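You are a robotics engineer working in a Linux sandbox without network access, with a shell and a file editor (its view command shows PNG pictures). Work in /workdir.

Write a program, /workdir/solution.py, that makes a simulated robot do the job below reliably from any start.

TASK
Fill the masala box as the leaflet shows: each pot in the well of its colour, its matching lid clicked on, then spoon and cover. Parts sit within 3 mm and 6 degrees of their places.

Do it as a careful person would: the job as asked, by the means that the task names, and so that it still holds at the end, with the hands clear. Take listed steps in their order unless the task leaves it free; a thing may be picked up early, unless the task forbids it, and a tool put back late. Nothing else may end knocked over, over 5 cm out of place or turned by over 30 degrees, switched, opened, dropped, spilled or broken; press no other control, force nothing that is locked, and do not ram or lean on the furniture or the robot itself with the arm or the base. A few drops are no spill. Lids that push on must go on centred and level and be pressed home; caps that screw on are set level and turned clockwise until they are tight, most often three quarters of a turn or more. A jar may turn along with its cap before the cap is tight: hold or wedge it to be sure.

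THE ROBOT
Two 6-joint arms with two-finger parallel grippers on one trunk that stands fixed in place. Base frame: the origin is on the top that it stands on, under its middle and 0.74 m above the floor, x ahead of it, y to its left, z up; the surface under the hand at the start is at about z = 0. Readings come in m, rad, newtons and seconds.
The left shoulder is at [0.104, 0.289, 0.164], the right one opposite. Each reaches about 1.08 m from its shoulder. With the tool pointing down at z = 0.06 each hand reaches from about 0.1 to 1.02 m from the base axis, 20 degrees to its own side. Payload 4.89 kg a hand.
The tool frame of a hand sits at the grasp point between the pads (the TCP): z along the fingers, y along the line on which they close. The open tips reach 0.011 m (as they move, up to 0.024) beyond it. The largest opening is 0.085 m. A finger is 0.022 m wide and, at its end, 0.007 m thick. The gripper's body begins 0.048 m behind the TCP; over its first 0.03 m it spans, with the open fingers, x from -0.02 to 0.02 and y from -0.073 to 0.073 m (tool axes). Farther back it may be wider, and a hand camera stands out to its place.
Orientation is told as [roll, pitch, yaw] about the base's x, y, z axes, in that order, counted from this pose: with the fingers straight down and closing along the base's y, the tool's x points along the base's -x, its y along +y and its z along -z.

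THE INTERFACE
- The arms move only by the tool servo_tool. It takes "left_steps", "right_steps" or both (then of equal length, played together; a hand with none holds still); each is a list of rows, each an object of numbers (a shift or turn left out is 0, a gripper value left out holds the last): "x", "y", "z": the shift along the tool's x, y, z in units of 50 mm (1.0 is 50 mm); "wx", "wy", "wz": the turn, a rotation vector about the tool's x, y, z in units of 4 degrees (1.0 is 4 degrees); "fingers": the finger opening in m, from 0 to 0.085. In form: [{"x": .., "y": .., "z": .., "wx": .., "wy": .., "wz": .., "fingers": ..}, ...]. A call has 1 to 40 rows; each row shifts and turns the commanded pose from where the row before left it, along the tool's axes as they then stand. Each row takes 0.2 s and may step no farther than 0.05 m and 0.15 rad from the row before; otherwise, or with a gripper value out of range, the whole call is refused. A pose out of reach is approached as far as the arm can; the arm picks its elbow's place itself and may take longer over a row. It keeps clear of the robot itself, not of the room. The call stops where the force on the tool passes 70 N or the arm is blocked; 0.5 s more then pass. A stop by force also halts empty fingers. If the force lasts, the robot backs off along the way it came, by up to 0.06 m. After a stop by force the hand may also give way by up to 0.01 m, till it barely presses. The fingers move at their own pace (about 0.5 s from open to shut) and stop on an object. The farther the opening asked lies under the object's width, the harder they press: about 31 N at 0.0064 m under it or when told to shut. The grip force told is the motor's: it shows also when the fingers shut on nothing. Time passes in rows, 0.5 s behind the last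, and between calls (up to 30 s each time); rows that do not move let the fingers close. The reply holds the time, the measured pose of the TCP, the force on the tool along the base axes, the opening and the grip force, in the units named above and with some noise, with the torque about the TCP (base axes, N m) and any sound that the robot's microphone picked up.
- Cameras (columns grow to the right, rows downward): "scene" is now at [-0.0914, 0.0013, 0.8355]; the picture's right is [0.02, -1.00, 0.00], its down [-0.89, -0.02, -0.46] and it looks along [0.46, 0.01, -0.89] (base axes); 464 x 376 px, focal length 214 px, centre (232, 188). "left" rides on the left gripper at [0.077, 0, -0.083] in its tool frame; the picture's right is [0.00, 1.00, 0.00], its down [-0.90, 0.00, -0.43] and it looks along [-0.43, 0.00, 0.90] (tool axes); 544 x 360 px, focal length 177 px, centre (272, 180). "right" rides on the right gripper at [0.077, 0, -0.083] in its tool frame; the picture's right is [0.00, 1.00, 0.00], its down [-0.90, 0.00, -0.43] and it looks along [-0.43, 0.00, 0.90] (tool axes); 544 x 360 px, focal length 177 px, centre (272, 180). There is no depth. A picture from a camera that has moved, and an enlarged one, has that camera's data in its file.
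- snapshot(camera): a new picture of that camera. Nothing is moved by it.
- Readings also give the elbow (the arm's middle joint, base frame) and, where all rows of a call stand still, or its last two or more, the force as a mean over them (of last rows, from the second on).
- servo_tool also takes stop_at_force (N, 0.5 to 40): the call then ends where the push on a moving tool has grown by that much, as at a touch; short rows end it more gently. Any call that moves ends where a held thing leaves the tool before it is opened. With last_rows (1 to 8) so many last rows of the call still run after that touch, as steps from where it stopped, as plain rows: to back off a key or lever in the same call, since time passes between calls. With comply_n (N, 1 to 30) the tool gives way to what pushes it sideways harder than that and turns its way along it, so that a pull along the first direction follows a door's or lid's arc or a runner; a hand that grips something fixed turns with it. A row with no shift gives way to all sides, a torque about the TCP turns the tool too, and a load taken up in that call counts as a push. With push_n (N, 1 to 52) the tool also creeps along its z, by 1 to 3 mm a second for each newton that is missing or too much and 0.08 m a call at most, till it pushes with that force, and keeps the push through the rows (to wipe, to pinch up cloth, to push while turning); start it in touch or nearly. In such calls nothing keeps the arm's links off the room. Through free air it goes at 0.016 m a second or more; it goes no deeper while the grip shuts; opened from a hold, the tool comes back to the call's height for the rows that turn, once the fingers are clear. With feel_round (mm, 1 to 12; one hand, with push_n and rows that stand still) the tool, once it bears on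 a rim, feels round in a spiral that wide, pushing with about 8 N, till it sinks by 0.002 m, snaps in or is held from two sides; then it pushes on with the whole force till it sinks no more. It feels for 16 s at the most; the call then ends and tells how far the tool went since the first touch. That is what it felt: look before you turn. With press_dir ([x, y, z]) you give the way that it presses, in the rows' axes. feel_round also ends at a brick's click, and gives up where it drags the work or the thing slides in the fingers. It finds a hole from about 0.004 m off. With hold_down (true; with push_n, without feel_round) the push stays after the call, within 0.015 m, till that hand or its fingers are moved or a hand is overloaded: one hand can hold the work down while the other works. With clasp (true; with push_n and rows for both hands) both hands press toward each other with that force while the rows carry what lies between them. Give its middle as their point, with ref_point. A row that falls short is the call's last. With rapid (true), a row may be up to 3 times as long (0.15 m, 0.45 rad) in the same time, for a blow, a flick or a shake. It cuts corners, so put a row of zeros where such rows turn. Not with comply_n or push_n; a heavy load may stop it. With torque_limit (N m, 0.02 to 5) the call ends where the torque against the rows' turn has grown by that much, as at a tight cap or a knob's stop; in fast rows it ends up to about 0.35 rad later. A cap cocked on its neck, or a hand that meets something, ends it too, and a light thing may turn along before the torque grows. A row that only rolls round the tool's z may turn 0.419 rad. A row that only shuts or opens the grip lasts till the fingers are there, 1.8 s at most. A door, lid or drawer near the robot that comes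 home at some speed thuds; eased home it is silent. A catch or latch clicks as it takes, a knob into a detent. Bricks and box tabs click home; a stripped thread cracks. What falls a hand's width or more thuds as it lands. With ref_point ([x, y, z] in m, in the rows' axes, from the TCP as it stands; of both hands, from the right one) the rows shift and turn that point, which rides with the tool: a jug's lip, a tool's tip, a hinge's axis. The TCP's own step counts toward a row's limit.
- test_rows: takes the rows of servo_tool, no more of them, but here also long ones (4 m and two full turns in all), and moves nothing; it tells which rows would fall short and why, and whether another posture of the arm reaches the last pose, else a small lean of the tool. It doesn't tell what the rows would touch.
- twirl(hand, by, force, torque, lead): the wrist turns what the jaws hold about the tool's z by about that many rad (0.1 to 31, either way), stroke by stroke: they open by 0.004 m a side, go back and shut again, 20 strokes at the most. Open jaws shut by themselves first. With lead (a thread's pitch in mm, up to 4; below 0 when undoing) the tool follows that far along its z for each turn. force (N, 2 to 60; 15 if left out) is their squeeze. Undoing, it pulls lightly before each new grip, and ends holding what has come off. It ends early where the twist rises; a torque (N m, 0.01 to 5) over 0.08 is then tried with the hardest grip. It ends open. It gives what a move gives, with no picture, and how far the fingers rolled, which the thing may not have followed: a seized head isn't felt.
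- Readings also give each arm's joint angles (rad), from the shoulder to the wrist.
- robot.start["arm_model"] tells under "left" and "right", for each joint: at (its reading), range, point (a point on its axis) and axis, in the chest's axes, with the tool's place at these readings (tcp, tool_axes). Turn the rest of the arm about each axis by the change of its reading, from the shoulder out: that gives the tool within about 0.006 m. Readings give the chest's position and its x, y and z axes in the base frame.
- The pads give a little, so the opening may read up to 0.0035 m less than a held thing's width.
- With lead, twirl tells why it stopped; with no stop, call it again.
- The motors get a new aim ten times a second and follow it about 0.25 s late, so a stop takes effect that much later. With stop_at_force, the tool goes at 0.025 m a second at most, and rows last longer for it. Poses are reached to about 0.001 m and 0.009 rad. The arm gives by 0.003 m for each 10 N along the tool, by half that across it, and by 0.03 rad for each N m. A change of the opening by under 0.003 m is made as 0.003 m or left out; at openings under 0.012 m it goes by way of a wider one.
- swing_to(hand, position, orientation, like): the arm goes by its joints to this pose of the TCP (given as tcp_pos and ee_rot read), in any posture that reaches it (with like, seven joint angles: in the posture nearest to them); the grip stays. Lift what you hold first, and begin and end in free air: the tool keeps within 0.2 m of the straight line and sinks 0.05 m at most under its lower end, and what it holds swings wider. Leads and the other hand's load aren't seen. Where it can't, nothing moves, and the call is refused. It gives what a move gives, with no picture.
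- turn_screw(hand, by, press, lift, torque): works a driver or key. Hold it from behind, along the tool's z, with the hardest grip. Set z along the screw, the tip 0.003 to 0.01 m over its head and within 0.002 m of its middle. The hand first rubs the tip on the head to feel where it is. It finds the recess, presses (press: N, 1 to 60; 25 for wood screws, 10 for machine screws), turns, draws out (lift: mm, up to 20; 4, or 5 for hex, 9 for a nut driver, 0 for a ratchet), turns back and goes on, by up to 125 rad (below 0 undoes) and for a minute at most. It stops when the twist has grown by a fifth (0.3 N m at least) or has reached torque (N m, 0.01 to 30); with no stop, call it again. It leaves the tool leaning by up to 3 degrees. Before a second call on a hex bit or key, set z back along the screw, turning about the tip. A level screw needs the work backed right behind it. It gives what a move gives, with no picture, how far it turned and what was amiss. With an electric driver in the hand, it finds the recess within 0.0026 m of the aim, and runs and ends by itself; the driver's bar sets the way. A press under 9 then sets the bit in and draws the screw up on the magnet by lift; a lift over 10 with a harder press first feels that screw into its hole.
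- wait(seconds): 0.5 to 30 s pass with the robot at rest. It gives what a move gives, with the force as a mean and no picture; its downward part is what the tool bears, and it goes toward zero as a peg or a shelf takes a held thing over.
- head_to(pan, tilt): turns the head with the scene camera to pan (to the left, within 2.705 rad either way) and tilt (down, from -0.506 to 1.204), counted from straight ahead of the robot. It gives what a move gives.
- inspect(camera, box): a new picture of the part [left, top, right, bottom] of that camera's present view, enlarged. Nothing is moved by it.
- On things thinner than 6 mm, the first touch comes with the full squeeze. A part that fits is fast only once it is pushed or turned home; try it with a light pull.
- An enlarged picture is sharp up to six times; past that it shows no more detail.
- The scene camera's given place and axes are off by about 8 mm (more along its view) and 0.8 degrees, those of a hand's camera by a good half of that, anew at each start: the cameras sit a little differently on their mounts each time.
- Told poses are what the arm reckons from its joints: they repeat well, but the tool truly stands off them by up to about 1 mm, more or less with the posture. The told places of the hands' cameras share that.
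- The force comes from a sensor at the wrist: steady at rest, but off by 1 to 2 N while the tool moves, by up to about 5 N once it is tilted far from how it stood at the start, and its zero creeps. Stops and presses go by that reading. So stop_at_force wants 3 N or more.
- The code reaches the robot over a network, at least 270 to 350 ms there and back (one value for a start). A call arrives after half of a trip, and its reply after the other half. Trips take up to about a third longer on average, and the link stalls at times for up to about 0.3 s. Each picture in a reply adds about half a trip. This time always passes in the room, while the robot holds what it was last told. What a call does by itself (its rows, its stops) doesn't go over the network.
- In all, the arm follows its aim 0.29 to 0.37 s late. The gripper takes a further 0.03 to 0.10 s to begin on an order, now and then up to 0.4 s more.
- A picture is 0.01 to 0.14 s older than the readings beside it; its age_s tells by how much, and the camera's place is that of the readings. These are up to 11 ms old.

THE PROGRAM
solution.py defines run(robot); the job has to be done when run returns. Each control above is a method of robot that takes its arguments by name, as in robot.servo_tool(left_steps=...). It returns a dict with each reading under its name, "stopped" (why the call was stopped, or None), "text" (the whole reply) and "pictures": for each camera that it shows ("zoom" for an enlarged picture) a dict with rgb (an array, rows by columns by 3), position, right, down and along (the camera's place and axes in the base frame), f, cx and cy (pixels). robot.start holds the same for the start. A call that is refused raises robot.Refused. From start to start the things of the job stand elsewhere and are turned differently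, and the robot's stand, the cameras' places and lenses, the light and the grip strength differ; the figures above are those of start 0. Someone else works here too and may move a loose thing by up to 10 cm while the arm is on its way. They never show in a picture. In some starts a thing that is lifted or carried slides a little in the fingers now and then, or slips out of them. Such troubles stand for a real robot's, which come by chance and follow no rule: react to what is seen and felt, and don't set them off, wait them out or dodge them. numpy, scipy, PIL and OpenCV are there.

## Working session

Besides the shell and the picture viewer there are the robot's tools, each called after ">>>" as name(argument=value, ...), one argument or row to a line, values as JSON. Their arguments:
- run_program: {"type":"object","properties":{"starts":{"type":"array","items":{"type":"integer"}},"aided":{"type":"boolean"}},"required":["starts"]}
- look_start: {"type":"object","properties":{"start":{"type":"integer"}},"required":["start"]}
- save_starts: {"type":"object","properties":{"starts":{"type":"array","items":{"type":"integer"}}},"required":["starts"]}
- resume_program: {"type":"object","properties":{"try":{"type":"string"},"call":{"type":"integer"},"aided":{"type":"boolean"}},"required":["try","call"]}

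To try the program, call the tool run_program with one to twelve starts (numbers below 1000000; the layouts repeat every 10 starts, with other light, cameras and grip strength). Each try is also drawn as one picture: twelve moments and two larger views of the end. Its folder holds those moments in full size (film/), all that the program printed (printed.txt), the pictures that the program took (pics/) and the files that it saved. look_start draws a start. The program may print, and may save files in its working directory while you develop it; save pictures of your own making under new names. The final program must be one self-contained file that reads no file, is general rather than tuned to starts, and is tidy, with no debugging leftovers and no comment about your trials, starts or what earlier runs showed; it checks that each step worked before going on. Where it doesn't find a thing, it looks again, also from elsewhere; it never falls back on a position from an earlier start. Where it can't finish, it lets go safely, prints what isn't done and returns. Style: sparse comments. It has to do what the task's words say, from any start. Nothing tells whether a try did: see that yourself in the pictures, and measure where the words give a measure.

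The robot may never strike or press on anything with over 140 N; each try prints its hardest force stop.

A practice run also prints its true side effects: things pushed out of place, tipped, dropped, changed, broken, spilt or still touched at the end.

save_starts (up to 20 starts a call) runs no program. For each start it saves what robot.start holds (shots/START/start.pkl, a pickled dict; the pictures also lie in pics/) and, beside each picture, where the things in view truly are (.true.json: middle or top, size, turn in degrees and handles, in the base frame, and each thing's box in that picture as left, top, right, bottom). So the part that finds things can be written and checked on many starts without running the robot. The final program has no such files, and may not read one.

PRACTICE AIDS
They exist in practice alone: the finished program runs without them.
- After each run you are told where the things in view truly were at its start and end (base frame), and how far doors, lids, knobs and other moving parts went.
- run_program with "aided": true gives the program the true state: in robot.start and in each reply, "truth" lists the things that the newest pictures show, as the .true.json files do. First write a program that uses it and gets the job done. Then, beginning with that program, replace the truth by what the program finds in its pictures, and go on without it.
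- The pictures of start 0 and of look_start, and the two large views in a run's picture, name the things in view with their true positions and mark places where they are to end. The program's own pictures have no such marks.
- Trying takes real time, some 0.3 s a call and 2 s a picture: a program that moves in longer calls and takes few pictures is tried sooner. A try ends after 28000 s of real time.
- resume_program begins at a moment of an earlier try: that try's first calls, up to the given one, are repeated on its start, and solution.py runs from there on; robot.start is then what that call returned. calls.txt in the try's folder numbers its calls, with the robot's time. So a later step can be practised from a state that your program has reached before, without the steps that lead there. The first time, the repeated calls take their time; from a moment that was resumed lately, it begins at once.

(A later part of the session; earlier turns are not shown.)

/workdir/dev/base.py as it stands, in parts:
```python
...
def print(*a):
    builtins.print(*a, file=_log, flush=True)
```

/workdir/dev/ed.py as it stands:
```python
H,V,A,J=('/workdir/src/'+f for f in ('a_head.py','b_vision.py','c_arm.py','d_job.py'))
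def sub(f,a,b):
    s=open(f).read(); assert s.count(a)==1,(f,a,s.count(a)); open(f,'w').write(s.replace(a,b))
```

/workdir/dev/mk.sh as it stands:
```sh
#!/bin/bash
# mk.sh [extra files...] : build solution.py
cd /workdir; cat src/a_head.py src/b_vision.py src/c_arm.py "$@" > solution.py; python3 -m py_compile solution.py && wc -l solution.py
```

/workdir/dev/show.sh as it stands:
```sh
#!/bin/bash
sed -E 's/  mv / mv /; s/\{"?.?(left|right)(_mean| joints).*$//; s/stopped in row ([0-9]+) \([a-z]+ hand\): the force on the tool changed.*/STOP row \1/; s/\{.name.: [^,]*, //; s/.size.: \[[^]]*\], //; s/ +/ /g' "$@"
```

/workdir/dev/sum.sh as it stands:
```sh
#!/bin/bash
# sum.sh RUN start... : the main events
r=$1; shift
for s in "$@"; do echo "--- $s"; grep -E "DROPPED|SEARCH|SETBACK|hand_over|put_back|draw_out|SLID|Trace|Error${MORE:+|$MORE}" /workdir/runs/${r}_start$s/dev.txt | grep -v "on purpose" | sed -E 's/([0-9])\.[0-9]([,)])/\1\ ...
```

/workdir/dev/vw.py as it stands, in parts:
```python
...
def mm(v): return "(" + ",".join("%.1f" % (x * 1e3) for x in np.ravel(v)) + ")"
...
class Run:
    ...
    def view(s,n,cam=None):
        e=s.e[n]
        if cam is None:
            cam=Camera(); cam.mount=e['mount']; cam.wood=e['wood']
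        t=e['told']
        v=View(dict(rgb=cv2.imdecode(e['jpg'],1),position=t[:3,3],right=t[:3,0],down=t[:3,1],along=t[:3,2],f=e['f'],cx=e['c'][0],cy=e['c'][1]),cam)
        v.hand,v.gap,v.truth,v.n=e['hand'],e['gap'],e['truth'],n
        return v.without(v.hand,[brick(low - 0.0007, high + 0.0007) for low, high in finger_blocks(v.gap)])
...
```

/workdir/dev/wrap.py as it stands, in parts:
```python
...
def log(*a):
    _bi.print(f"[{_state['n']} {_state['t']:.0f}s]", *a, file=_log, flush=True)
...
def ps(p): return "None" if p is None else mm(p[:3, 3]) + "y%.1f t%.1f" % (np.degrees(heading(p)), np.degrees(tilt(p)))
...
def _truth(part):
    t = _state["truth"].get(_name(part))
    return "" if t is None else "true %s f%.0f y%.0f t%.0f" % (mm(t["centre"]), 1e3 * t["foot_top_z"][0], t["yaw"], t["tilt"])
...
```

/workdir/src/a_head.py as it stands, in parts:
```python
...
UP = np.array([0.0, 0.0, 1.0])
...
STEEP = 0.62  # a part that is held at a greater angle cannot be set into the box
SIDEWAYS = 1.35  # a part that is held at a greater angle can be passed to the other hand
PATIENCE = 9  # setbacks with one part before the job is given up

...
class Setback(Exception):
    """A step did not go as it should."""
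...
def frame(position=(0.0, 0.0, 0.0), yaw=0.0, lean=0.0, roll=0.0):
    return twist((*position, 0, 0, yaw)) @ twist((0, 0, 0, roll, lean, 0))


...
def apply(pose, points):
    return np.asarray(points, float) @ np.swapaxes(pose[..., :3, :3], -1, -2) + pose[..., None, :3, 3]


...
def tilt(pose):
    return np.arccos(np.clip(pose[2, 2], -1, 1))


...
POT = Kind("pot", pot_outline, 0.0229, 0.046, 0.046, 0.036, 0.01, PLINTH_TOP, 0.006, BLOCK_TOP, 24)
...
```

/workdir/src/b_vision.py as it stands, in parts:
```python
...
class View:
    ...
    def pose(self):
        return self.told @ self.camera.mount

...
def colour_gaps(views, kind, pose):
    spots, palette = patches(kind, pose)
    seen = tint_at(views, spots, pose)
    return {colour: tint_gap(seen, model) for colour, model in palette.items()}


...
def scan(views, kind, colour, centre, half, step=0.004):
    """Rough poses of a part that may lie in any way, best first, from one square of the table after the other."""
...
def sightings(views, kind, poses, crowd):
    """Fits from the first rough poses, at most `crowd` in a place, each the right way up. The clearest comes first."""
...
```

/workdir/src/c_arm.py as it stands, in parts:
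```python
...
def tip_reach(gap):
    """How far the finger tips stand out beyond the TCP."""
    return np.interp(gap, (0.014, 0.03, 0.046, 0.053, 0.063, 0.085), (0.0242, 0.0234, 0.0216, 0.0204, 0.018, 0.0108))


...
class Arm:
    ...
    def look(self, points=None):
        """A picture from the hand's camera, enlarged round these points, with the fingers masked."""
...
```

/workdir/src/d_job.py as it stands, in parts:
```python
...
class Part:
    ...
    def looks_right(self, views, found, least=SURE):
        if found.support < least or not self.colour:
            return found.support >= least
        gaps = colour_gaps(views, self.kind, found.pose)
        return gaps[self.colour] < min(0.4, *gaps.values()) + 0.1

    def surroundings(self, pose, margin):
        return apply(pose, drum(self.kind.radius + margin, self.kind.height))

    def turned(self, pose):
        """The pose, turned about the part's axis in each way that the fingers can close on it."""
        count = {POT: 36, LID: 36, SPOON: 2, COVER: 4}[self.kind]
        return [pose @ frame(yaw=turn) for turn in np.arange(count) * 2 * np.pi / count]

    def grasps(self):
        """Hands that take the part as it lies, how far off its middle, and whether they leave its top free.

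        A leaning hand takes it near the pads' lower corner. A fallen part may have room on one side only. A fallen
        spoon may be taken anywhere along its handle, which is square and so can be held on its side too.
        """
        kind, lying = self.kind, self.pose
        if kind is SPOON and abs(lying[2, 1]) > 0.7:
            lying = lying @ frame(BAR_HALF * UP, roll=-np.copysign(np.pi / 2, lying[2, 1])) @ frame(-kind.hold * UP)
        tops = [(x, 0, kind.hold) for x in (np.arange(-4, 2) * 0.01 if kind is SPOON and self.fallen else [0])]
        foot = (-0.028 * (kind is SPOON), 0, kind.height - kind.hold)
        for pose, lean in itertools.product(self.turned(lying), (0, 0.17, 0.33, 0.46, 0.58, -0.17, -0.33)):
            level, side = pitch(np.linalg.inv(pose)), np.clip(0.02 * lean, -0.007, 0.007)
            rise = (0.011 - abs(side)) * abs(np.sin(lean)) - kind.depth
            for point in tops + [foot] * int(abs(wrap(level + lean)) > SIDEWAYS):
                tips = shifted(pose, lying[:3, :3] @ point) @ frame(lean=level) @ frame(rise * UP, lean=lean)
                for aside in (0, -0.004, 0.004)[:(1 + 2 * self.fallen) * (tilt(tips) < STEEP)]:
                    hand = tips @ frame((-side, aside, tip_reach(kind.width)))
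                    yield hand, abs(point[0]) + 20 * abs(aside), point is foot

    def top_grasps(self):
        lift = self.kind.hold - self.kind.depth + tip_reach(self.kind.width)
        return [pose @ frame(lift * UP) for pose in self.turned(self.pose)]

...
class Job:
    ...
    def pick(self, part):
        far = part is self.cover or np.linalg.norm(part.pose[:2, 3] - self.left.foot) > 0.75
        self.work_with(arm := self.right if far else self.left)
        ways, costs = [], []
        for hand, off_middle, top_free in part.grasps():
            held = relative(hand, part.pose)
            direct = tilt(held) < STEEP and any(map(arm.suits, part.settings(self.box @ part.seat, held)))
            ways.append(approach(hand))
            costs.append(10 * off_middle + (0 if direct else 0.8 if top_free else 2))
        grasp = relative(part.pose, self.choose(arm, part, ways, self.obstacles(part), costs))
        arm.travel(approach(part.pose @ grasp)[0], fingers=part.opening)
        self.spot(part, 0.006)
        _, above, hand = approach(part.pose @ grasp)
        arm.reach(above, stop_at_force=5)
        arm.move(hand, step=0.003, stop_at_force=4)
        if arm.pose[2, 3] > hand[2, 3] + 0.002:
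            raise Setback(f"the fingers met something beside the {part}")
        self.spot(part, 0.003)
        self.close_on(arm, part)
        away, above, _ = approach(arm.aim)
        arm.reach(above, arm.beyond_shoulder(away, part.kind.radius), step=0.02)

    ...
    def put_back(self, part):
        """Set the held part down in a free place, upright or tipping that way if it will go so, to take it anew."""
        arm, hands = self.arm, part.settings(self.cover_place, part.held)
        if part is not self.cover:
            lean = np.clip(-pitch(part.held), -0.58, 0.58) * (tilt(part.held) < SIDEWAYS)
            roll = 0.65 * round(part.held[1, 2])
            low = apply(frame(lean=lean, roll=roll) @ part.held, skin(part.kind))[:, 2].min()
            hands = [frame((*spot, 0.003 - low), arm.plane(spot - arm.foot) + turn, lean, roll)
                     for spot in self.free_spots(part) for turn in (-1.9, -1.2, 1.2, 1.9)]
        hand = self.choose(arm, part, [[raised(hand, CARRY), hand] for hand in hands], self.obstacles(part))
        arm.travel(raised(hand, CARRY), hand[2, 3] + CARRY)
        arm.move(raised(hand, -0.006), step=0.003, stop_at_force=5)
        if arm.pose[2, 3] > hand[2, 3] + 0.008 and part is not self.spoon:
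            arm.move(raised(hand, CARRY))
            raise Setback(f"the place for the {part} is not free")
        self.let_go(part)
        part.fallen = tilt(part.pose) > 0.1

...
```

```bash
cd /workdir; W=140 MORE="chose" dev/sum.sh 034 203 207 | sed -E 's/ r \([0-9]+\)//; s/ [0-9]+s\]/]/; s/(\)t[0-9]+) \([-0-9,]+\)t[0-9]+/\1/; s/SETBACK/!/; s/the fingers met something beside the/MET/'
```

```text
--- 203
[46] chose 1s left (450,436,49)y0.0 t0.0 room (12) rel 0
[54] chose 0s left (356,160,68)y3.5 t0.1 room (8) rel -0
[56] DROPPED yellow pot at (430,300,131)
[87] SEARCH 26s yellow pot (449,349) 0.144 v78 1 (468,442,27)t91 true (469,442,27) f1 y11 t90
[99] SEARCH 6s yellow pot (473,420) 0 v90 1 (468,442,28)t90 true (469,442,27) f1 y11 t90
[100] chose 2s left (470,429,39)y-79.0 t0.0 room (6) rel -90
[107] == hand_over yellow pot
[111] chose 0s right (352,83,337)y34.6 t91.2 room (5) rel 0
[121] chose 0s right (355,160,67)y3.5 t0.0 room (7) rel -92
[131] chose 0s left (378,512,50)y0.0 t0.0 room (10) rel 0
[139] chose 0s left (360,94,67)y-41.4 t0.2 room (8) rel -0
[141] DROPPED red pot at (396,162,130)
[172] SEARCH 19s red pot (377,211) 0.144 v163 1 (362,94,25)t17 true (411,285,27) f-6 y-8 t90
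[184] SEARCH 6s red pot (365,89) 0 v175 0 true (411,285,27) f-6 y-8 t90
[196] SEARCH 24s red pot (498,211) 0.144 v187 4 (411,285,27)t90 true (411,285,27) f-6 y-8 t90
[208] SEARCH 6s red pot (407,263) 0 v199 1 (410,285,27)t90 true (411,285,27) f-6 y-8 t90
[209] chose 2s left (405,272,38)y-98.3 t20.0 room (-3) rel -90
[213] ! MET red pot
[215] chose 2s left (403,273,40)y80.0 t22.2 room (-3) rel 80
[219] ! MET red pot
[260] SEARCH 22s red pot (408,262) 0.144 v251 3 (413,285,27)t90 true (414,285,27) f-5 y-8 t90
[272] SEARCH 6s red pot (410,262) 0 v263 1 (413,284,27)t90 true (414,285,27) f-5 y-8 t90
[273] chose 2s left (406,271,41)y-94.7 t27.2 room (-3) rel -109
[277] ! MET red pot
[279] chose 2s left (405,272,40)y83.7 t22.2 room (-3) rel 99
[283] ! MET red pot
[285] chose 3s left (412,270,39)y82.1 t0.0 room (-6) rel 90
[288] ! the left hand did not arrive (stopped in row 2 (left hand): the force on the tool changed by as much as was asked; the co
[329] SEARCH 23s red pot (411,261) 0.144 v320 1 (415,282,27)t97 true (416,285,27) f-5 y-8 t90
[341] SEARCH 5s red pot (412,260) 0 v332 2 (415,285,27)t88 true (416,285,27) f-5 y-8 t90
[342] chose 2s left (415,272,38)y-97.0 t9.0 room (-5) rel -88
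[345] ! the left hand did not arrive (stopped in row 2 (left hand): the force on the tool changed by as much as was asked; the co
[347] chose 2s left (409,272,38)y-98.1 t20.9 room (-3) rel -88
[351] ! MET red pot
[352] ! dev limit
--- 207
[46] chose 1s left (458,280,49)y0.0 t0.0 room (12) rel 0
[54] chose 0s left (394,2,67)y0.0 t0.1 room (7) rel -0
[55] ! the left hand did not arrive (stopped in row 8 (left hand): the held thing left the tool; the commanded pose is now the me
[86] SEARCH 22s yellow pot (458,115) 0.144 v77 4 (418,166,26)t92 true (418,166,27) f-1 y-137 t90
[98] SEARCH 7s yellow pot (433,149) 0 v89 2 (418,166,27)t92 true (418,166,27) f-1 y-137 t90
[99] chose 3s left (427,156,38)y-47.6 t0.0 room (1) rel -92
[106] == hand_over yellow pot
[110] chose 0s right (352,81,339)y34.9 t89.6 room (5) rel -0
[120] chose 0s right (393,2,67)y0.0 t0.4 room (7) rel -89
[129] chose 1s left (388,358,50)y0.0 t0.0 room (13) rel 0
[137] chose 0s left (391,-63,67)y-45.1 t0.1 room (8) rel -0
[139] DROPPED red pot at (424,-37,131)
[170] SEARCH 19s red pot (387,12) 0.144 v161 2 (464,28,23)t91 true (464,28,23) f-2 y-164 t90
[182] SEARCH 5s red pot (470,6) 0 v173 3 (464,28,23)t90 true (464,28,23) f-2 y-164 t90
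[183] chose 2s left (462,44,37)y107.8 t28.1 room (-1) rel 64
[188] ! MET red pot
[190] chose 2s left (462,46,37)y107.8 t28.1 room (-1) rel 64
[194] ! MET red pot
[235] SEARCH 25s red pot (470,7) 0.144 v226 2 (464,28,23)t91 true (464,28,23) f-2 y-164 t90
[247] SEARCH 6s red pot (470,6) 0 v238 3 (464,28,23)t90 true (464,28,23) f-2 y-164 t90
[248] chose 2s left (461,47,37)y108.5 t34.5 room (-0) rel 57
[253] ! MET red pot
[255] chose 2s left (458,41,37)y-72.9 t21.3 room (-3) rel -71
[259] ! MET red pot
[261] chose 2s left (466,9,37)y-71.4 t34.5 room (-8) rel -124
[265] ! MET red pot
[306] SEARCH 24s red pot (470,5) 0.144 v297 2 (464,28,23)t90 true (464,28,23) f-2 y-164 t90
[318] SEARCH 6s red pot (470,6) 0 v309 3 (464,28,23)t90 true (464,28,23) f-2 y-164 t90
[319] chose 2s left (462,44,37)y108.1 t28.1 room (-0) rel 64
[324] ! MET red pot
[326] chose 2s left (462,43,37)y-72.5 t21.3 room (-1) rel -71
[330] ! MET red pot
[331] ! dev limit
```

```bash
cd /workdir/dev; python3 vw.py 3 0.85 034_start203 199 205 211 034_start207 173 179 185; cd ..; awk -F'[][ ]' '$2>=209 && $2<=219' runs/034_start203/dev.txt | dev/show.sh | cut -c1-150;  awk -F'[][ ]' '$2>=183 && $2<=194' runs/034_start207/dev.txt | dev/show.sh | cut -c1-150
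```

```text
[209 461s] chose 2s left (405.0,272.8,38.6)y-98.3 t20.0 room (-3.5) r (295.7) rel -90
[210 473s] mv l 9 (380.5,274.3,106.5) 0.35 0.00 -1.72 F [-0.1, 0.3, 0.9] gap 0.0573 0.2 
[211 473s] fit 211 (406.5,262.7,27.6)y81.9 t0.0 q0.61 n168 moved (-1.0,0.4,0.0)
[212 476s] mv l 2 stop_at_force=5 (396.3,272.4,59.6) 0.35 0.00 -1.72 F [0.0, 0.0, 0.2] gap 0.0573 0.0 
[213 478s] mv l 8 stop_at_force=4 (397.7,272.8,56.6) 0.35 0.00 -1.72 F [0.2, 0.5, 0.7] gap 0.0573 0.1 STOP touch 
[213 478s] SETBACK the fingers met something beside the red pot
[214 480s] mv l 5 (373.0,275.9,124.0) 0.35 -0.00 -1.72 F [-0.2, -0.2, 0.2] gap 0.0573 0.1 
[214 480s] == attend red pot
[215 480s] chose 2s left (403.5,273.5,40.1)y80.0 t22.2 room (-3.0) r (284.6) rel 80
[216 489s] mv l 29 (380.5,283.7,107.5) -0.35 0.16 1.37 F [0.3, 0.1, 1.2] gap 0.0573 0.0 
[217 489s] fit 217 (408.2,262.4,27.6)y81.9 t0.0 q0.52 n139 moved (1.7,-0.3,0.0)
[218 493s] mv l 2 stop_at_force=5 (397.8,272.8,61.5) -0.35 0.16 1.36 F [-0.6, 0.0, 1.3] gap 0.0573 0.1 
[219 494s] mv l 8 stop_at_force=4 (399.6,273.0,57.8) -0.35 0.16 1.36 F [-0.1, -0.5, 1.4] gap 0.0576 0.5 STOP touch 
[219 494s] SETBACK the fingers met something beside the red pot
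[183 393s] chose 2s left (462.3,44.8,37.1)y107.8 t28.1 room (-1.0) r (486.5) rel 64
[184 410s] mv l 40 (442.0,71.5,125.8) 0.19 0.43 1.69 F [-2.7, -0.2, 0.0] gap 0.057 0.0 
[185 412s] mv l 3 (468.0,67.9,103.7) 0.20 0.45 1.93 F [-2.1, -0.8, 1.0] gap 0.057 0.0 
[186 412s] fit 186 (470.2,7.4,23.3)y105.5 t0.0 q0.51 n115 moved (-0.2,1.2,0.0)
[187 415s] mv l 2 stop_at_force=5 (465.6,45.8,59.5) 0.19 0.45 1.92 F [-1.9, -0.5, 1.0] gap 0.057 0.2 
[188 418s] mv l 8 stop_at_force=4 (464.4,45.0,46.3) 0.20 0.45 1.93 F [-2.0, -0.6, 0.9] gap 0.057 0.0 STOP touch 
[188 418s] SETBACK the fingers met something beside the red pot
[189 419s] mv l 5 (469.8,69.9,112.2) 0.19 0.45 1.93 F [-1.9, -1.2, 1.1] gap 0.057 0.0 
[189 419s] == attend red pot
[190 419s] chose 2s left (462.1,46.0,37.1)y107.8 t28.1 room (-1.1) r (485.7) rel 64
[191 423s] mv l 3 (467.3,70.3,103.1) 0.19 0.46 1.92 F [-1.8, -0.7, 1.3] gap 0.057 0.0 
[192 423s] fit 192 (470.2,7.4,23.3)y105.5 t0.0 q0.50 n115 moved (0.0,-0.0,0.0)
[193 427s] mv l 2 stop_at_force=5 (466.2,46.1,59.3) 0.19 0.46 1.92 F [-2.6, -0.6, 1.1] gap 0.057 0.1 
[194 429s] mv l 8 stop_at_force=4 (464.4,45.6,46.5) 0.19 0.46 1.92 F [-1.6, -0.9, 1.6] gap 0.057 0.1 STOP touch 
[194 429s] SETBACK the fingers met something beside the red potTraceback (most recent call last):
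  File "/workdir/dev/vw.py", line 32, in <module>
    n=int(a); v=r.view(n); F=r.of(n)
                ~~~~~~^^^
  File "/workdir/dev/vw.py", line 12, in view
    e=s.e[n]
      ~~~^^^
KeyError: 185
```

View /workdir/v/a.png

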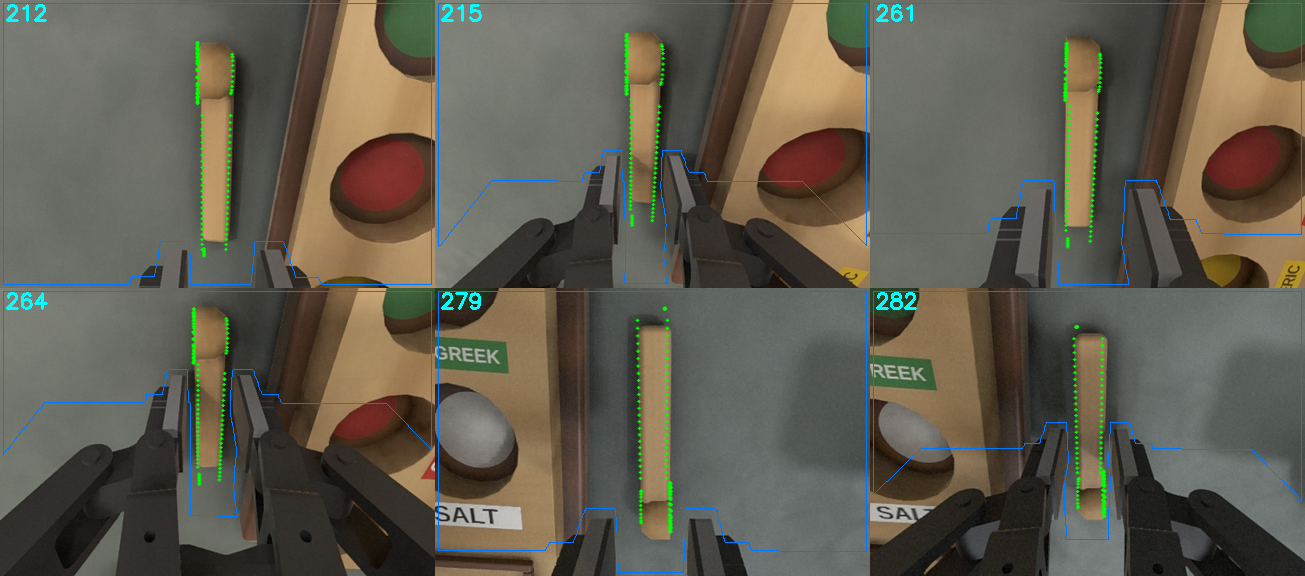

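```bash
cd /workdir/dev; python3 vw.py 3 0.85 034_start203 199 205 211 034_start207 173 179 186
```

```text
(no output)
```

View /workdir/v/a.png

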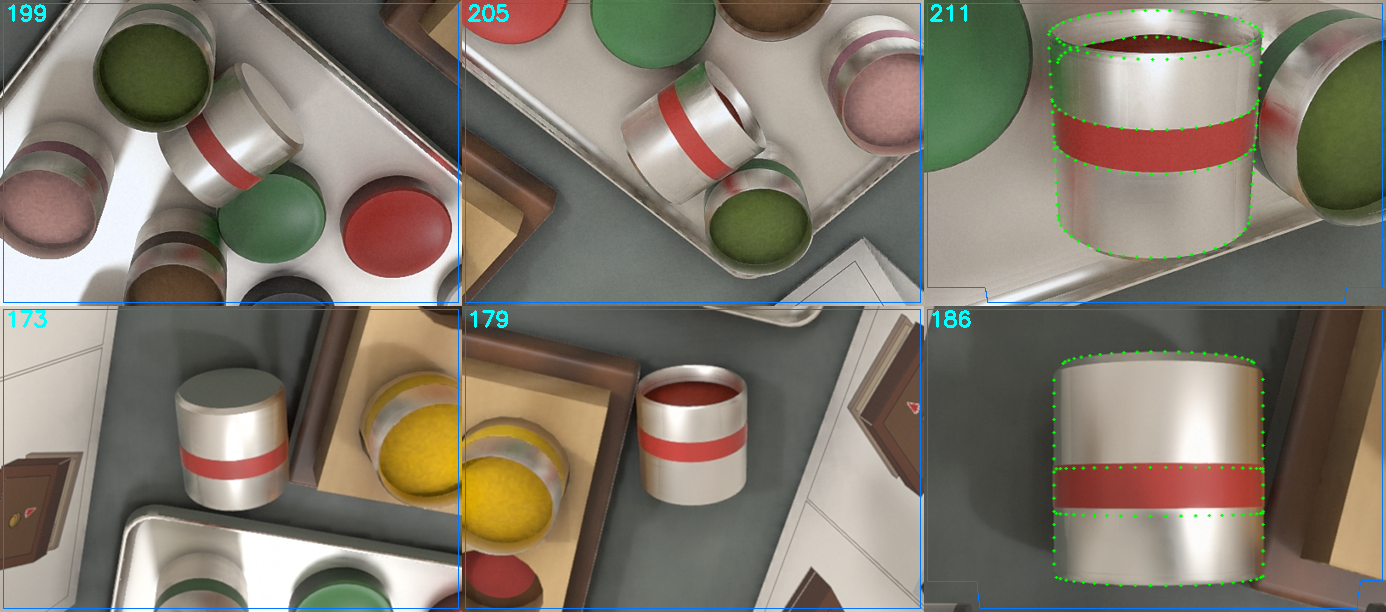

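```bash
cd /workdir/dev; cat > /tmp/e.py <<'EOF'
from ed import *
sub(H,'''PATIENCE = 9''','''LEANS = 0, 0.17, 0.33, 0.46, 0.58, -0.17, -0.33  # of a hand that takes a part
PATIENCE = 9''')
sub(J,'''itertools.product(self.turned(lying), (0, 0.17, 0.33, 0.46, 0.58, -0.17, -0.33)):''','''itertools.product(self.turned(lying), LEANS):''')
sub(J,'''    def top_grasps(self):
''','''    def end_grasps(self):
        """The same for a lying pot that is taken by its foot and rim, to be moved to where there is more room."""
        middle = apply(self.pose, [self.kind.height / 2 * UP])[0]
        for axis, lean in itertools.product((self.pose[:3, 2], -self.pose[:3, 2]), LEANS):
            hand = frame(middle, np.arctan2(-axis[0], axis[1]), roll=np.arcsin(axis[2])) @ frame(lean=lean)
            if self.kind is POT and tilt(hand) < STEEP:
                yield hand @ frame((0.008 + tip_reach(POT.height)) * UP), 0, False

    def top_grasps(self):
''')
sub(J,'''in part.grasps():''','''in (*part.grasps(), *part.end_grasps()):''')
sub(J,'''            roll = 0.65 * round(part.held[1, 2])
''','''            roll = 0.65 * round(part.held[1, 2]) * (part is self.spoon)
''')
EOF
PYTHONPATH=. python3 /tmp/e.py; cat > d_stop.py <<'EOF'

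_att2 = Job.attend
def _attend2(self, part):
    if part is self.small[2]: raise Setback("dev stop")
    return _att2(self, part)
Job.attend = _attend2
EOF
cd ..; dev/mk.sh src/d_job.py dev/wrap.py dev/d_stop.py; sed -n '205,210p' runs/034_start203/calls.txt | cut -c1-150
```

```text
1692 solution.py
205 456.0 s inspect
206 456.5 s test_rows
207 460.7 s servo_tool
208 461.0 s inspect
209 469.7 s test_rows
210 472.7 s servo_tool
```

>>> resume_program(
  try="034_start203",
  call=207,
  aided=true,
)

```text
start 203: the program ran to its end; ended at 890 s after 191 calls; force stops 0; side effects: none; picture: runs/035_start203/film.png
truly, at the start (base frame, m): masala box base middle [0.291, 0.089, 0.022], turned -86.0 degrees; turmeric pot middle [0.45, 0.435, 0.027], turned -89.0 degrees; chilli pot middle [0.378, 0.512, 0.027], turned -89.0 degrees; fenugreek pot middle [0.454, 0.279, 0.027], turned -89.0 degrees; cumin pot middle [0.382, 0.356, 0.027], turned -89.0 degrees; mustard pot middle [0.449, 0.513, 0.027], turned -89.0 degrees; salt pot middle [0.38, 0.434, 0.027], turned -89.0 degrees; rock salt pot middle [0.452, 0.357, 0.027], turned -89.0 degrees; wooden spice spoon middle [0.272, 0.509, 0.011], turned 1.0 degrees; masala box cover middle [0.276, -0.201, 0.042], turned -78.0 degrees; yellow spice lid middle [0.24, 0.353, 0.01], turned 91.0 degrees; red spice lid middle [0.313, 0.276, 0.01], turned 91.0 degrees; green spice lid middle [0.383, 0.278, 0.01], turned 91.0 degrees; brown spice lid middle [0.165, 0.514, 0.006], turned -151.0 degrees; black spice lid middle [0.311, 0.354, 0.01], turned 91.0 degrees; white spice lid middle [0.242, 0.275, 0.01], turned 91.0 degrees
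truly, at the end (base frame, m): masala box base middle [0.291, 0.089, 0.022], turned -86.0 degrees; turmeric pot middle [0.357, 0.159, 0.043], turned 113.0 degrees; chilli pot middle [0.361, 0.093, 0.043], turned 120.0 degrees; fenugreek pot middle [0.457, 0.279, 0.027], turned -88.0 degrees; cumin pot middle [0.381, 0.357, 0.027], turned -90.0 degrees; mustard pot middle [0.449, 0.513, 0.027], turned -89.0 degrees; salt pot middle [0.373, 0.436, 0.027], turned -90.0 degrees; rock salt pot middle [0.452, 0.357, 0.027], turned -89.0 degrees; wooden spice spoon middle [0.272, 0.509, 0.011], turned 1.0 degrees; masala box cover middle [0.276, -0.201, 0.042], turned -78.0 degrees; yellow spice lid middle [0.24, 0.353, 0.01], turned 91.0 degrees; red spice lid middle [0.313, 0.276, 0.01], turned 91.0 degrees; green spice lid middle [0.364, 0.31, 0.01], turned 85.0 degrees; brown spice lid middle [0.165, 0.514, 0.006], turned -151.0 degrees; black spice lid middle [0.311, 0.354, 0.01], turned 91.0 degrees; white spice lid middle [0.242, 0.275, 0.01], turned 91.0 degrees
Stopped: dev stop. Not done: green pot, brown pot, black pot, white pot, pink pot, yellow lid, red lid, green lid, brown lid, black lid, white lid, pink lid, spoon, cover.
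```

```bash
cd /workdir; W=140 MORE="chose|SEATED" dev/sum.sh 035 203 | sed -E 's/ r \([0-9]+\)//; s/ [0-9]+s\]/]/; s/(\)t[0-9]+) \([-0-9,]+\)t[0-9]+/\1/; s/SETBACK/!/; s/the fingers met something beside the/MET/'; n=$(grep -n "chose" runs/035_start203/dev.txt | head -1 | cut -d: -f1); tail -n +$n runs/035_start203/dev.txt | head -22 | dev/show.sh | cut -c1-140
```

```text
--- 203
[98] SEARCH 22s red pot (290,390) 0.144 v89 2 (411,285,27)t91 true (411,285,27) f-6 y-8 t90
[110] SEARCH 5s red pot (407,262) 0 v101 1 (410,285,27)t89 true (411,285,27) f-6 y-8 t90
[111] chose 2s left (410,284,57)y-8.0 t0.9 room (17) rel -86
[118] ! the left hand did not arrive (stopped in row 5 (left hand): the held thing left the tool; the commanded pose is now the m
[149] SEARCH 22s red pot (407,263) 0.144 v140 3 (406,266,27)t92 true (406,267,27) f-5 y-8 t90
[161] SEARCH 5s red pot (402,243) 0 v152 1 (405,266,28)t89 true (406,267,27) f-5 y-8 t90
[162] chose 2s left (399,254,40)y-100.0 t21.9 room (4) rel -79
[169] == hand_over red pot
[172] SLID red pot (0,-0,-0,0,-60,0) true (370,100,336) f303 y136 t93
[173] chose 0s right (352,84,334)y34.8 t93.5 room (5) rel -0
[183] chose 0s right (359,94,68)y48.6 t0.3 room (8) rel -94
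[190] SEATED red pot (0,0,0) y0.0 true (361,93,43) f20 y120 t0
[190] ! dev stop
[111 700s] chose 2s left (410.7,284.9,57.4)y-8.0 t0.9 room (17.0) r (376.7) rel -86
[112 714s] mv l 23 (410.9,281.9,129.1) 0.02 0.01 -0.14 F [0.1, -0.1, 0.3] gap 0.0573 0.0 
[113 714s] fit 113 (407.2,262.7,27.4)y82.1 t0.0 q0.49 n114 moved (-0.4,0.2,0.0)
[114 718s] mv l 2 stop_at_force=5 (410.9,283.1,79.6) 0.02 0.00 -0.14 F [-0.3, 0.4, 1.0] gap 0.0573 0.0 
[115 720s] mv l 8 stop_at_force=4 (410.5,283.6,57.5) 0.02 0.01 -0.14 F [-0.5, 0.6, 0.2] gap 0.0573 0.0 
[116 720s] fit 116 (407.0,263.1,27.4)y82.1 t0.0 q0.44 n109 moved (-0.2,0.4,0.0)
[117 723s] mv l 1 (410.6,283.7,57.8) 0.02 0.00 -0.14 F [-1.0, 0.2, 2.6] gap 0.0459 26.8 
[118 725s] mv l 5 (410.5,282.9,129.0) 0.01 0.00 -0.14 F [0.0, 0.1, -0.4] gap 0.0 17.5 STOP the held thing left the tool; the commanded pose 
[118 725s] SETBACK the left hand did not arrive (stopped in row 5 (left hand): the held thing left the tool; the commanded pose is now the m
[118 725s] == attend red pot
[118 725s] == survey 1
[118 725s] == audit
[119 729s] mv l 13 (308.2,97.0,180.0) 0.00 0.00 0.40 F [-0.3, 0.6, 0.1] gap 0.0852 0.1 
[121 733s] mv l 14 (302.3,74.4,179.9) 0.00 0.00 -0.90 F [-0.1, 0.1, -0.1] gap 0.0852 0.0 
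[122 733s] fit 2 box (290.1,90.7,0.0)y-86.4 t0.0 q0.82 n639 moved (0.1,0.1,0.0)
[122 733s] track 120 box (290.1,90.7,0.0)y-86.4 t0.0 q0.82 moved (0.1,0.1,0.0)
[124 736s] mv l 6 (167.5,204.6,190.1) 0.00 0.35 -1.10 F [0.1, -0.2, 0.2] gap 0.0852 0.1 
[127 740s] mv l 9 (280.6,324.3,189.6) -0.00 0.35 -0.41 F [-0.7, -0.3, -0.6] gap 0.0852 0.0 
[130 744s] mv l 10 (276.5,521.6,189.9) -0.00 0.35 0.44 F [-0.6, -0.3, -0.2] gap 0.0852 0.0 
[133 747s] mv l 6 (449.3,577.8,190.2) 0.00 0.10 0.39 F [-0.4, 0.5, 0.1] gap 0.0852 0.0 
[136 750s] mv l 9 (474.9,351.2,190.0) -0.00 0.10 -0.16 F [-0.7, 0.1, -0.3] gap 0.0852 0.0 
[137 750s] fit 7 tray (345.1,394.7,0.0)y1.3 t0.0 q0.71 n396 moved (-0.9,0.7,0.0)
```

```bash
cd /workdir; cat > dev/d_ends.py <<'EOF'

_n = [5]
_gr = Part.grasps
def _grasps(self):
    if _n[0] and self.kind is POT and abs(self.pose[2, 2]) < 0.5:
        _n[0] -= 1; self.setbacks = 0
        return []
    return _gr(self)
Part.grasps = _grasps
_ho = Job.hand_over
def _hand_over(self, part):
    self.arm.look(part.surroundings(self.arm.pose @ part.held, 0.015)); log(" INHAND", _truth(part), ps(self.arm.pose), self.arm.gap)
    return _ho(self, part)
Job.hand_over = _hand_over
EOF
dev/mk.sh src/d_job.py dev/wrap.py dev/d_stop.py dev/d_ends.py; sed -n '181,184p' runs/034_start207/calls.txt | cut -c1-150
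```

```text
1706 solution.py
181 393.4 s servo_tool
182 393.8 s inspect
183 401.0 s test_rows
184 410.1 s servo_tool
```

>>> resume_program(
  try="034_start207",
  call=181,
  aided=true,
)

```text
start 207: the program ran to its end; ended at 1835 s after 558 calls; force stops 0; side effects: none; picture: runs/036_start207/film.png
truly, at the start (base frame, m): masala box base middle [0.323, -0.065, 0.022], turned -90.0 degrees; turmeric pot middle [0.459, 0.279, 0.027], turned -90.0 degrees; chilli pot middle [0.388, 0.357, 0.027], turned -90.0 degrees; fenugreek pot middle [0.459, 0.123, 0.027], turned -90.0 degrees; cumin pot middle [0.388, 0.201, 0.027], turned -90.0 degrees; mustard pot middle [0.459, 0.357, 0.027], turned -90.0 degrees; salt pot middle [0.388, 0.279, 0.027], turned -90.0 degrees; rock salt pot middle [0.459, 0.201, 0.027], turned -90.0 degrees; wooden spice spoon middle [0.282, 0.357, 0.011], turned 0.0 degrees; masala box cover middle [0.338, -0.389, 0.042], turned 47.0 degrees; yellow spice lid middle [0.247, 0.201, 0.01], turned 90.0 degrees; red spice lid middle [0.318, 0.123, 0.01], turned 90.0 degrees; green spice lid middle [0.388, 0.123, 0.01], turned 90.0 degrees; black spice lid middle [0.318, 0.201, 0.01], turned 90.0 degrees; white spice lid middle [0.247, 0.123, 0.01], turned 90.0 degrees; pink spice lid middle [0.318, 0.279, 0.01], turned 90.0 degrees
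truly, at the end (base frame, m): masala box base middle [0.323, -0.065, 0.022], turned -90.0 degrees; turmeric pot middle [0.393, 0.0, 0.043], turned -62.0 degrees; chilli pot middle [0.394, -0.064, 0.043], turned 78.0 degrees; fenugreek pot middle [0.46, 0.124, 0.027], turned -88.0 degrees; cumin pot middle [0.385, 0.202, 0.027], turned -92.0 degrees; mustard pot middle [0.459, 0.357, 0.027], turned -90.0 degrees; salt pot middle [0.388, 0.279, 0.027], turned -90.0 degrees; rock salt pot middle [0.461, 0.216, 0.027], turned -95.0 degrees; wooden spice spoon middle [0.282, 0.357, 0.011], turned 0.0 degrees; masala box cover middle [0.339, -0.39, 0.042], turned 47.0 degrees; yellow spice lid middle [0.247, 0.201, 0.01], turned 90.0 degrees; red spice lid middle [0.318, 0.123, 0.01], turned 90.0 degrees; green spice lid middle [0.388, 0.123, 0.01], turned 90.0 degrees; brown spice lid middle [0.109, 0.293, 0.006], turned 105.0 degrees; black spice lid middle [0.318, 0.201, 0.01], turned 90.0 degrees; white spice lid middle [0.247, 0.123, 0.01], turned 90.0 degrees
Stopped: dev stop. Not done: green pot, brown pot, black pot, white pot, pink pot, yellow lid, red lid, green lid, brown lid, black lid, white lid, pink lid, spoon, cover.
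```

```bash
cd /workdir; W=140 MORE="chose|SEATED|INHAND" dev/sum.sh 036 207 | sed -E 's/ r \([0-9]+\)//; s/ [0-9]+s\]/]/; s/(\)t[0-9]+) \([-0-9,]+\)t[0-9]+/\1/; s/SETBACK/!/; s/the fingers met something beside the/MET/; s/SEARCH [0-9]+s red pot/S/' | grep -v "hand_over\|covers the top"
```

```text
--- 207
[98] S (323,236) 0.144 v89 0 true (464,28,23) f-2 y-164 t90
[110] S (502,236) 0.144 v101 0 true (464,28,23) f-2 y-164 t90
[122] S (433,426) 0.144 v113 0 true (464,28,23) f-2 y-164 t90
[134] S (213,426) 0.144 v125 0 true (464,28,23) f-2 y-164 t90
[146] S (103,236) 0.144 v137 0 true (464,28,23) f-2 y-164 t90
[158] S (213,45) 0.144 v149 0 true (464,28,23) f-2 y-164 t90
[170] S (433,45) 0.144 v161 1 (464,28,23)t91 true (464,28,23) f-2 y-164 t90
[182] S (470,6) 0 v173 3 (464,28,23)t90 true (464,28,23) f-2 y-164 t90
[183] chose 0s left (464,28,52)y15.4 t0.3 room (15) rel -91
[191] INHAND true (463,28,94) f70 y-166 t90 (463,29,124)y15.5 t0.1 0.0458
[191] == put_back red pot
[192] chose 0s left (240,-263,55)y4.4 t0.0 room (13) rel -92
[227] S (240,-286) 0.144 v218 1 (230,-264,22)t91 true (230,-265,23) f-8 y-176 t90
[239] S (232,-287) 0 v230 1 (230,-264,22)t89 true (230,-265,23) f-8 y-176 t90
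[240] chose 0s left (230,-265,52)y-175.3 t0.6 room (12) rel 86
[248] INHAND true (230,-267,94) f63 y-175 t90 (230,-266,124)y-175.4 t0.8 0.0458
[248] == put_back red pot
[249] chose 0s left (240,-263,56)y4.4 t0.0 room (13) rel -25
[294] S (238,-240) 0.144 v285 1 (254,-262,22)t90 true (254,-264,23) f-8 y5 t90
[306] S (252,-239) 0 v297 1 (254,-262,22)t90 true (254,-264,23) f-8 y5 t90
[307] chose 0s left (254,-262,52)y-175.1 t0.4 room (9) rel 91
[311] ! MET red pot
[313] chose 0s left (244,-262,50)y5.0 t18.9 room (14) rel 86
[321] INHAND true (238,-264,91) f60 y5 t90 (227,-263,120)y4.7 t18.7 0.0458
[321] == put_back red pot
[322] chose 0s left (240,-263,56)y4.4 t0.0 room (13) rel 46
[357] S (239,-240) 0.144 v348 1 (242,-262,22)t90 true (242,-264,23) f-2 y5 t90
[369] S (240,-239) 0 v360 2 (242,-262,22)t90 true (242,-264,23) f-2 y5 t90
[370] chose 0s left (242,-262,52)y-175.6 t0.3 room (10) rel 90
[378] INHAND true (242,-263,94) f69 y5 t90 (242,-262,123)y-175.6 t0.4 0.0458
[378] == put_back red pot
[379] chose 0s left (240,-263,55)y4.4 t0.0 room (12) rel -5
[414] S (242,-286) 0.144 v405 1 (252,-264,22)t92 true (252,-265,23) f-9 y-175 t90
[426] S (254,-287) 0 v417 1 (252,-264,23)t90 true (252,-265,23) f-9 y-175 t90
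[427] chose 1s left (249,-277,33)y-85.3 t19.9 room (6) rel -90
[430] ! the left hand did not arrive (stopped in row 2 (left hand): the force on the tool changed by as much as was asked; the c
[434] chose 1s left (248,-278,33)y-85.3 t19.9 room (6) rel -90
[437] ! the left hand did not arrive (stopped in row 2 (left hand): the force on the tool changed by as much as was asked; the c
[479] S (253,-288) 0.144 v470 0 true (252,-265,23) f-9 y-175 t90
[491] S (473,-288) 0.144 v482 0 true (252,-265,23) f-9 y-175 t90
[503] S (363,-97) 0.144 v494 1 (252,-264,22)t92 true (252,-265,23) f-9 y-175 t90
[515] S (254,-287) 0 v506 1 (252,-264,22)t90 true (252,-265,23) f-9 y-175 t90
[516] chose 1s left (249,-277,35)y92.8 t22.1 room (6) rel 80
[520] ! the left hand did not arrive (stopped in row 2 (left hand): the force on the tool changed by as much as was asked; the c
[522] chose 1s left (250,-276,35)y93.8 t13.9 room (4) rel 80
[525] ! the left hand did not arrive (stopped in row 2 (left hand): the force on the tool changed by as much as was asked; the c
[527] chose 1s left (251,-251,34)y94.7 t0.0 room (7) rel 90
[535] INHAND true (252,-265,94) f62 y-175 t90 (251,-251,106)y94.8 t0.1 0.0451
[538] SLID red pot (1,0,1,-0,14,-0) true (322,-53,337) f305 y44 t91
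[539] chose 0s right (339,-69,335)y44.9 t91.1 room (3) rel 0
[549] chose 0s right (393,-64,67)y45.0 t0.1 room (8) rel -176
[557] SEATED red pot (-0,0,0) y0.0 true (394,-64,43) f20 y78 t0
[557] ! dev stop
```

```bash
cd /workdir; grep -E "cover" runs/036_start207/dev.txt | head -5 | cut -c1-120; awk -F'[][ ]' '$2>=427 && $2<=431 || $2>=467 && $2<=479' runs/036_start207/dev.txt | dev/show.sh | cut -c1-150; cd dev; python3 vw.py 3 0.8 036_start207 470 473 476 479 429 436
```

```text
[4 393s]   fit -1 cover (353.0,-401.4,0.0)y45.9 t0.0 q0.58 n296 moved (5.0,-5.4,0.0)
[4 393s]   fit -1 cover (205.7,-264.5,0.0)y45.8 t0.0 q0.23 n296 moved (1.7,-8.5,0.0)
[4 393s]   fit -1 cover (500.9,-540.1,0.0)y48.5 t0.0 q0.25 n296 moved (4.9,-0.1,0.0)
[191 939s] SETBACK a finger covers the top of the red pot
[248 1071s] SETBACK a finger covers the top of the red pot
[427 1500s] chose 1s left (249.5,-277.7,33.8)y-85.3 t19.9 room (6.1) r (712.6) rel -90
[428 1512s] mv l 22 (225.5,-280.7,101.9) 0.35 0.00 -1.49 F [1.2, -0.8, 2.7] gap 0.0567 0.1 
[429 1512s] fit 429 (253.7,-288.1,22.9)y94.9 t0.0 q0.54 n168 moved (-0.5,-0.8,0.0)
[430 1516s] mv l 2 stop_at_force=5 (239.0,-280.4,62.0) 0.35 0.00 -1.49 F [1.5, -0.3, 2.6] gap 0.0567 0.1 STOP touch 
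[430 1516s] SETBACK the left hand did not arrive (STOP row 2
[431 1518s] mv l 5 (214.9,-282.3,130.9) 0.35 0.00 -1.49 F [1.5, -0.5, 2.5] gap 0.0567 0.0 
[431 1518s] == attend red pot
[468 1598s] mv l 40 (322.7,-204.0,219.4) -0.01 0.02 -3.11 F [0.4, 0.5, 0.2] gap 0.0847 0.0 
[469 1600s] mv l 4 (315.2,-305.8,219.7) 0.00 0.01 2.86 F [0.5, 0.5, 0.2] gap 0.0847 0.0 
[472 1604s] mv l 16 (276.3,-229.6,219.5) 0.01 0.00 -1.92 F [0.5, 0.0, 1.1] gap 0.0847 0.1 
[475 1610s] mv l 18 (194.7,-269.3,219.2) 0.01 -0.00 -0.32 F [0.4, 0.1, 0.5] gap 0.0847 0.0 
[478 1615s] mv l 16 (230.7,-347.5,219.4) 0.00 -0.01 1.18 F [0.0, 0.7, 0.8] gap 0.0847 0.1 
[479 1615s] SEARCH 23s red pot (253.7,-288.1) 0.144 views [470, 473, 476, 479] 0 true (252.0,-265.0,23.0) f-9 y-175 t90
```

View /workdir/v/a.png

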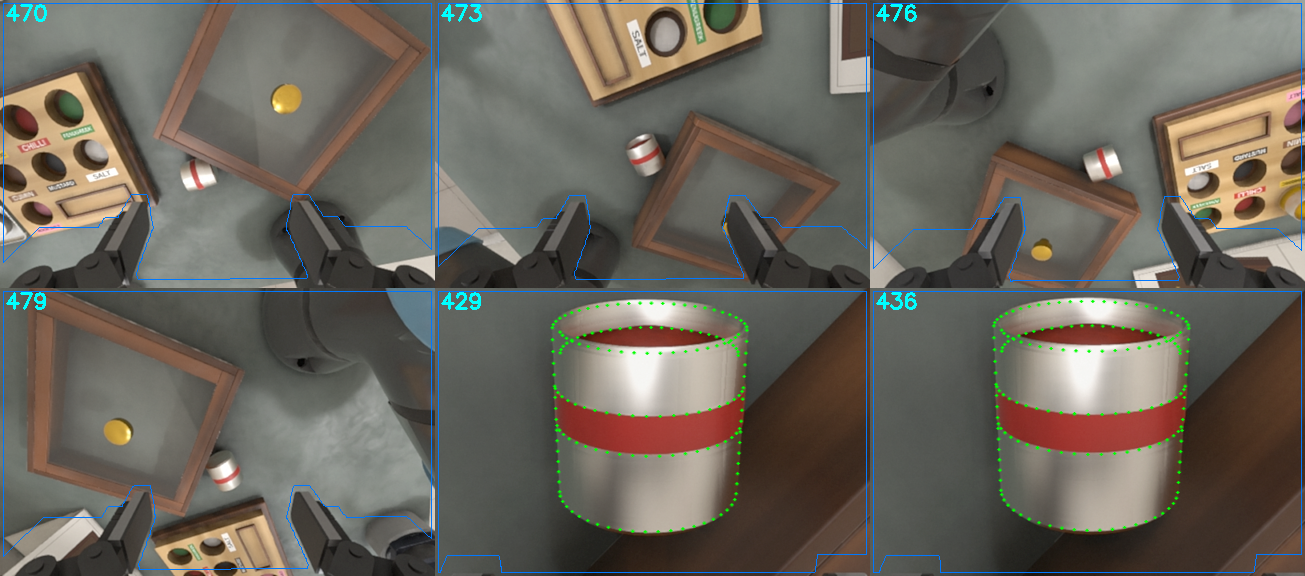

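```bash
cd /workdir/dev; cat > n8.py <<'EOF'
from vw import *
r=Run('036_start207'); part=Part(POT,'red')
mid=lambda p: apply(p,[POT.height/2*UP])[0]
for n0,c in ((470,(253.7,-288.1)),(405,(242,-286)),(161,(433,45))):
    V=[r.view(n0+3*k) for k in range(4)]
    G=scan(V,POT,'red',np.array(c)/1e3,0.144); print(len(G),[mm(mid(g))+'%.0f'%np.degrees(tilt(g)) for g in G[:5]])
    for f in sightings(V,POT,G,4)[:4]: print('  ',mm(mid(f.pose)),'t%.0f q%.2f e%.0f'%(np.degrees(tilt(f.pose)),f.support,f.evidence),part.looks_right(V,f),{k:round(float(v),2) for k,v in colour_gaps(V,POT,f.pose).items() if v<0.6})
EOF
python3 n8.py
```

```text
937 ['(327.7,-130.1,38.6)165', '(247.7,-258.1,35.2)150', '(327.7,-130.1,38.6)165', '(327.7,-130.1,38.6)165', '(327.7,-130.1,35.2)150']
   (328.3,-127.1,30.7) t29 q0.39 e46 False {'green': 0.45, 'brown': 0.15, 'black': 0.26, 'white': 0.52, 'pink': 0.34}
   (393.8,-124.5,35.5) t163 q0.33 e13 False {'yellow': 0.29, 'red': 0.29, 'green': 0.29, 'brown': 0.29, 'black': 0.29, 'white': 0.29, 'pink': 0.29}
   (329.4,-128.1,37.1) t15 q0.33 e14 False {'green': 0.44, 'brown': 0.11, 'black': 0.29, 'white': 0.49, 'pink': 0.3}
   (393.1,-125.6,35.9) t158 q0.33 e12 False {'yellow': 0.31, 'red': 0.31, 'green': 0.31, 'brown': 0.31, 'black': 0.31, 'white': 0.31, 'pink': 0.31}
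927 ['(248.0,-260.0,35.2)150', '(252.0,-264.0,26.9)90', '(248.0,-260.0,35.2)150', '(328.0,-132.0,38.6)165', '(328.0,-128.0,35.2)150']
   (252.7,-264.3,22.3) t92 q0.50 e116 True {'red': 0.12, 'pink': 0.58}
   (330.2,-127.4,33.8) t34 q0.39 e48 False {'green': 0.45, 'brown': 0.13, 'black': 0.28, 'white': 0.53, 'pink': 0.34}
   (327.2,-128.0,34.0) t11 q0.34 e18 False {'green': 0.45, 'brown': 0.13, 'black': 0.28, 'white': 0.53, 'pink': 0.34}
   (244.1,-130.4,34.7) t144 q0.34 e13 False {'yellow': 0.28, 'red': 0.28, 'green': 0.28, 'brown': 0.28, 'black': 0.28, 'white': 0.28, 'pink': 0.28}
1669 ['(463.0,27.0,26.9)90', '(387.0,203.0,52.6)165', '(463.0,35.0,35.2)150', '(383.0,207.0,42.2)150', '(463.0,27.0,35.2)150']
   (464.3,28.3,23.1) t91 q0.57 e163 True {'red': 0.1, 'pink': 0.6}
   (461.8,217.0,24.6) t2 q0.59 e129 False {'brown': 0.34, 'black': 0.43, 'white': 0.31, 'pink': 0.04}
   (462.7,214.2,28.4) t12 q0.49 e93 False {'brown': 0.35, 'black': 0.44, 'white': 0.31, 'pink': 0.04}
   (393.2,-60.4,18.8) t175 q0.43 e51 False {}
```

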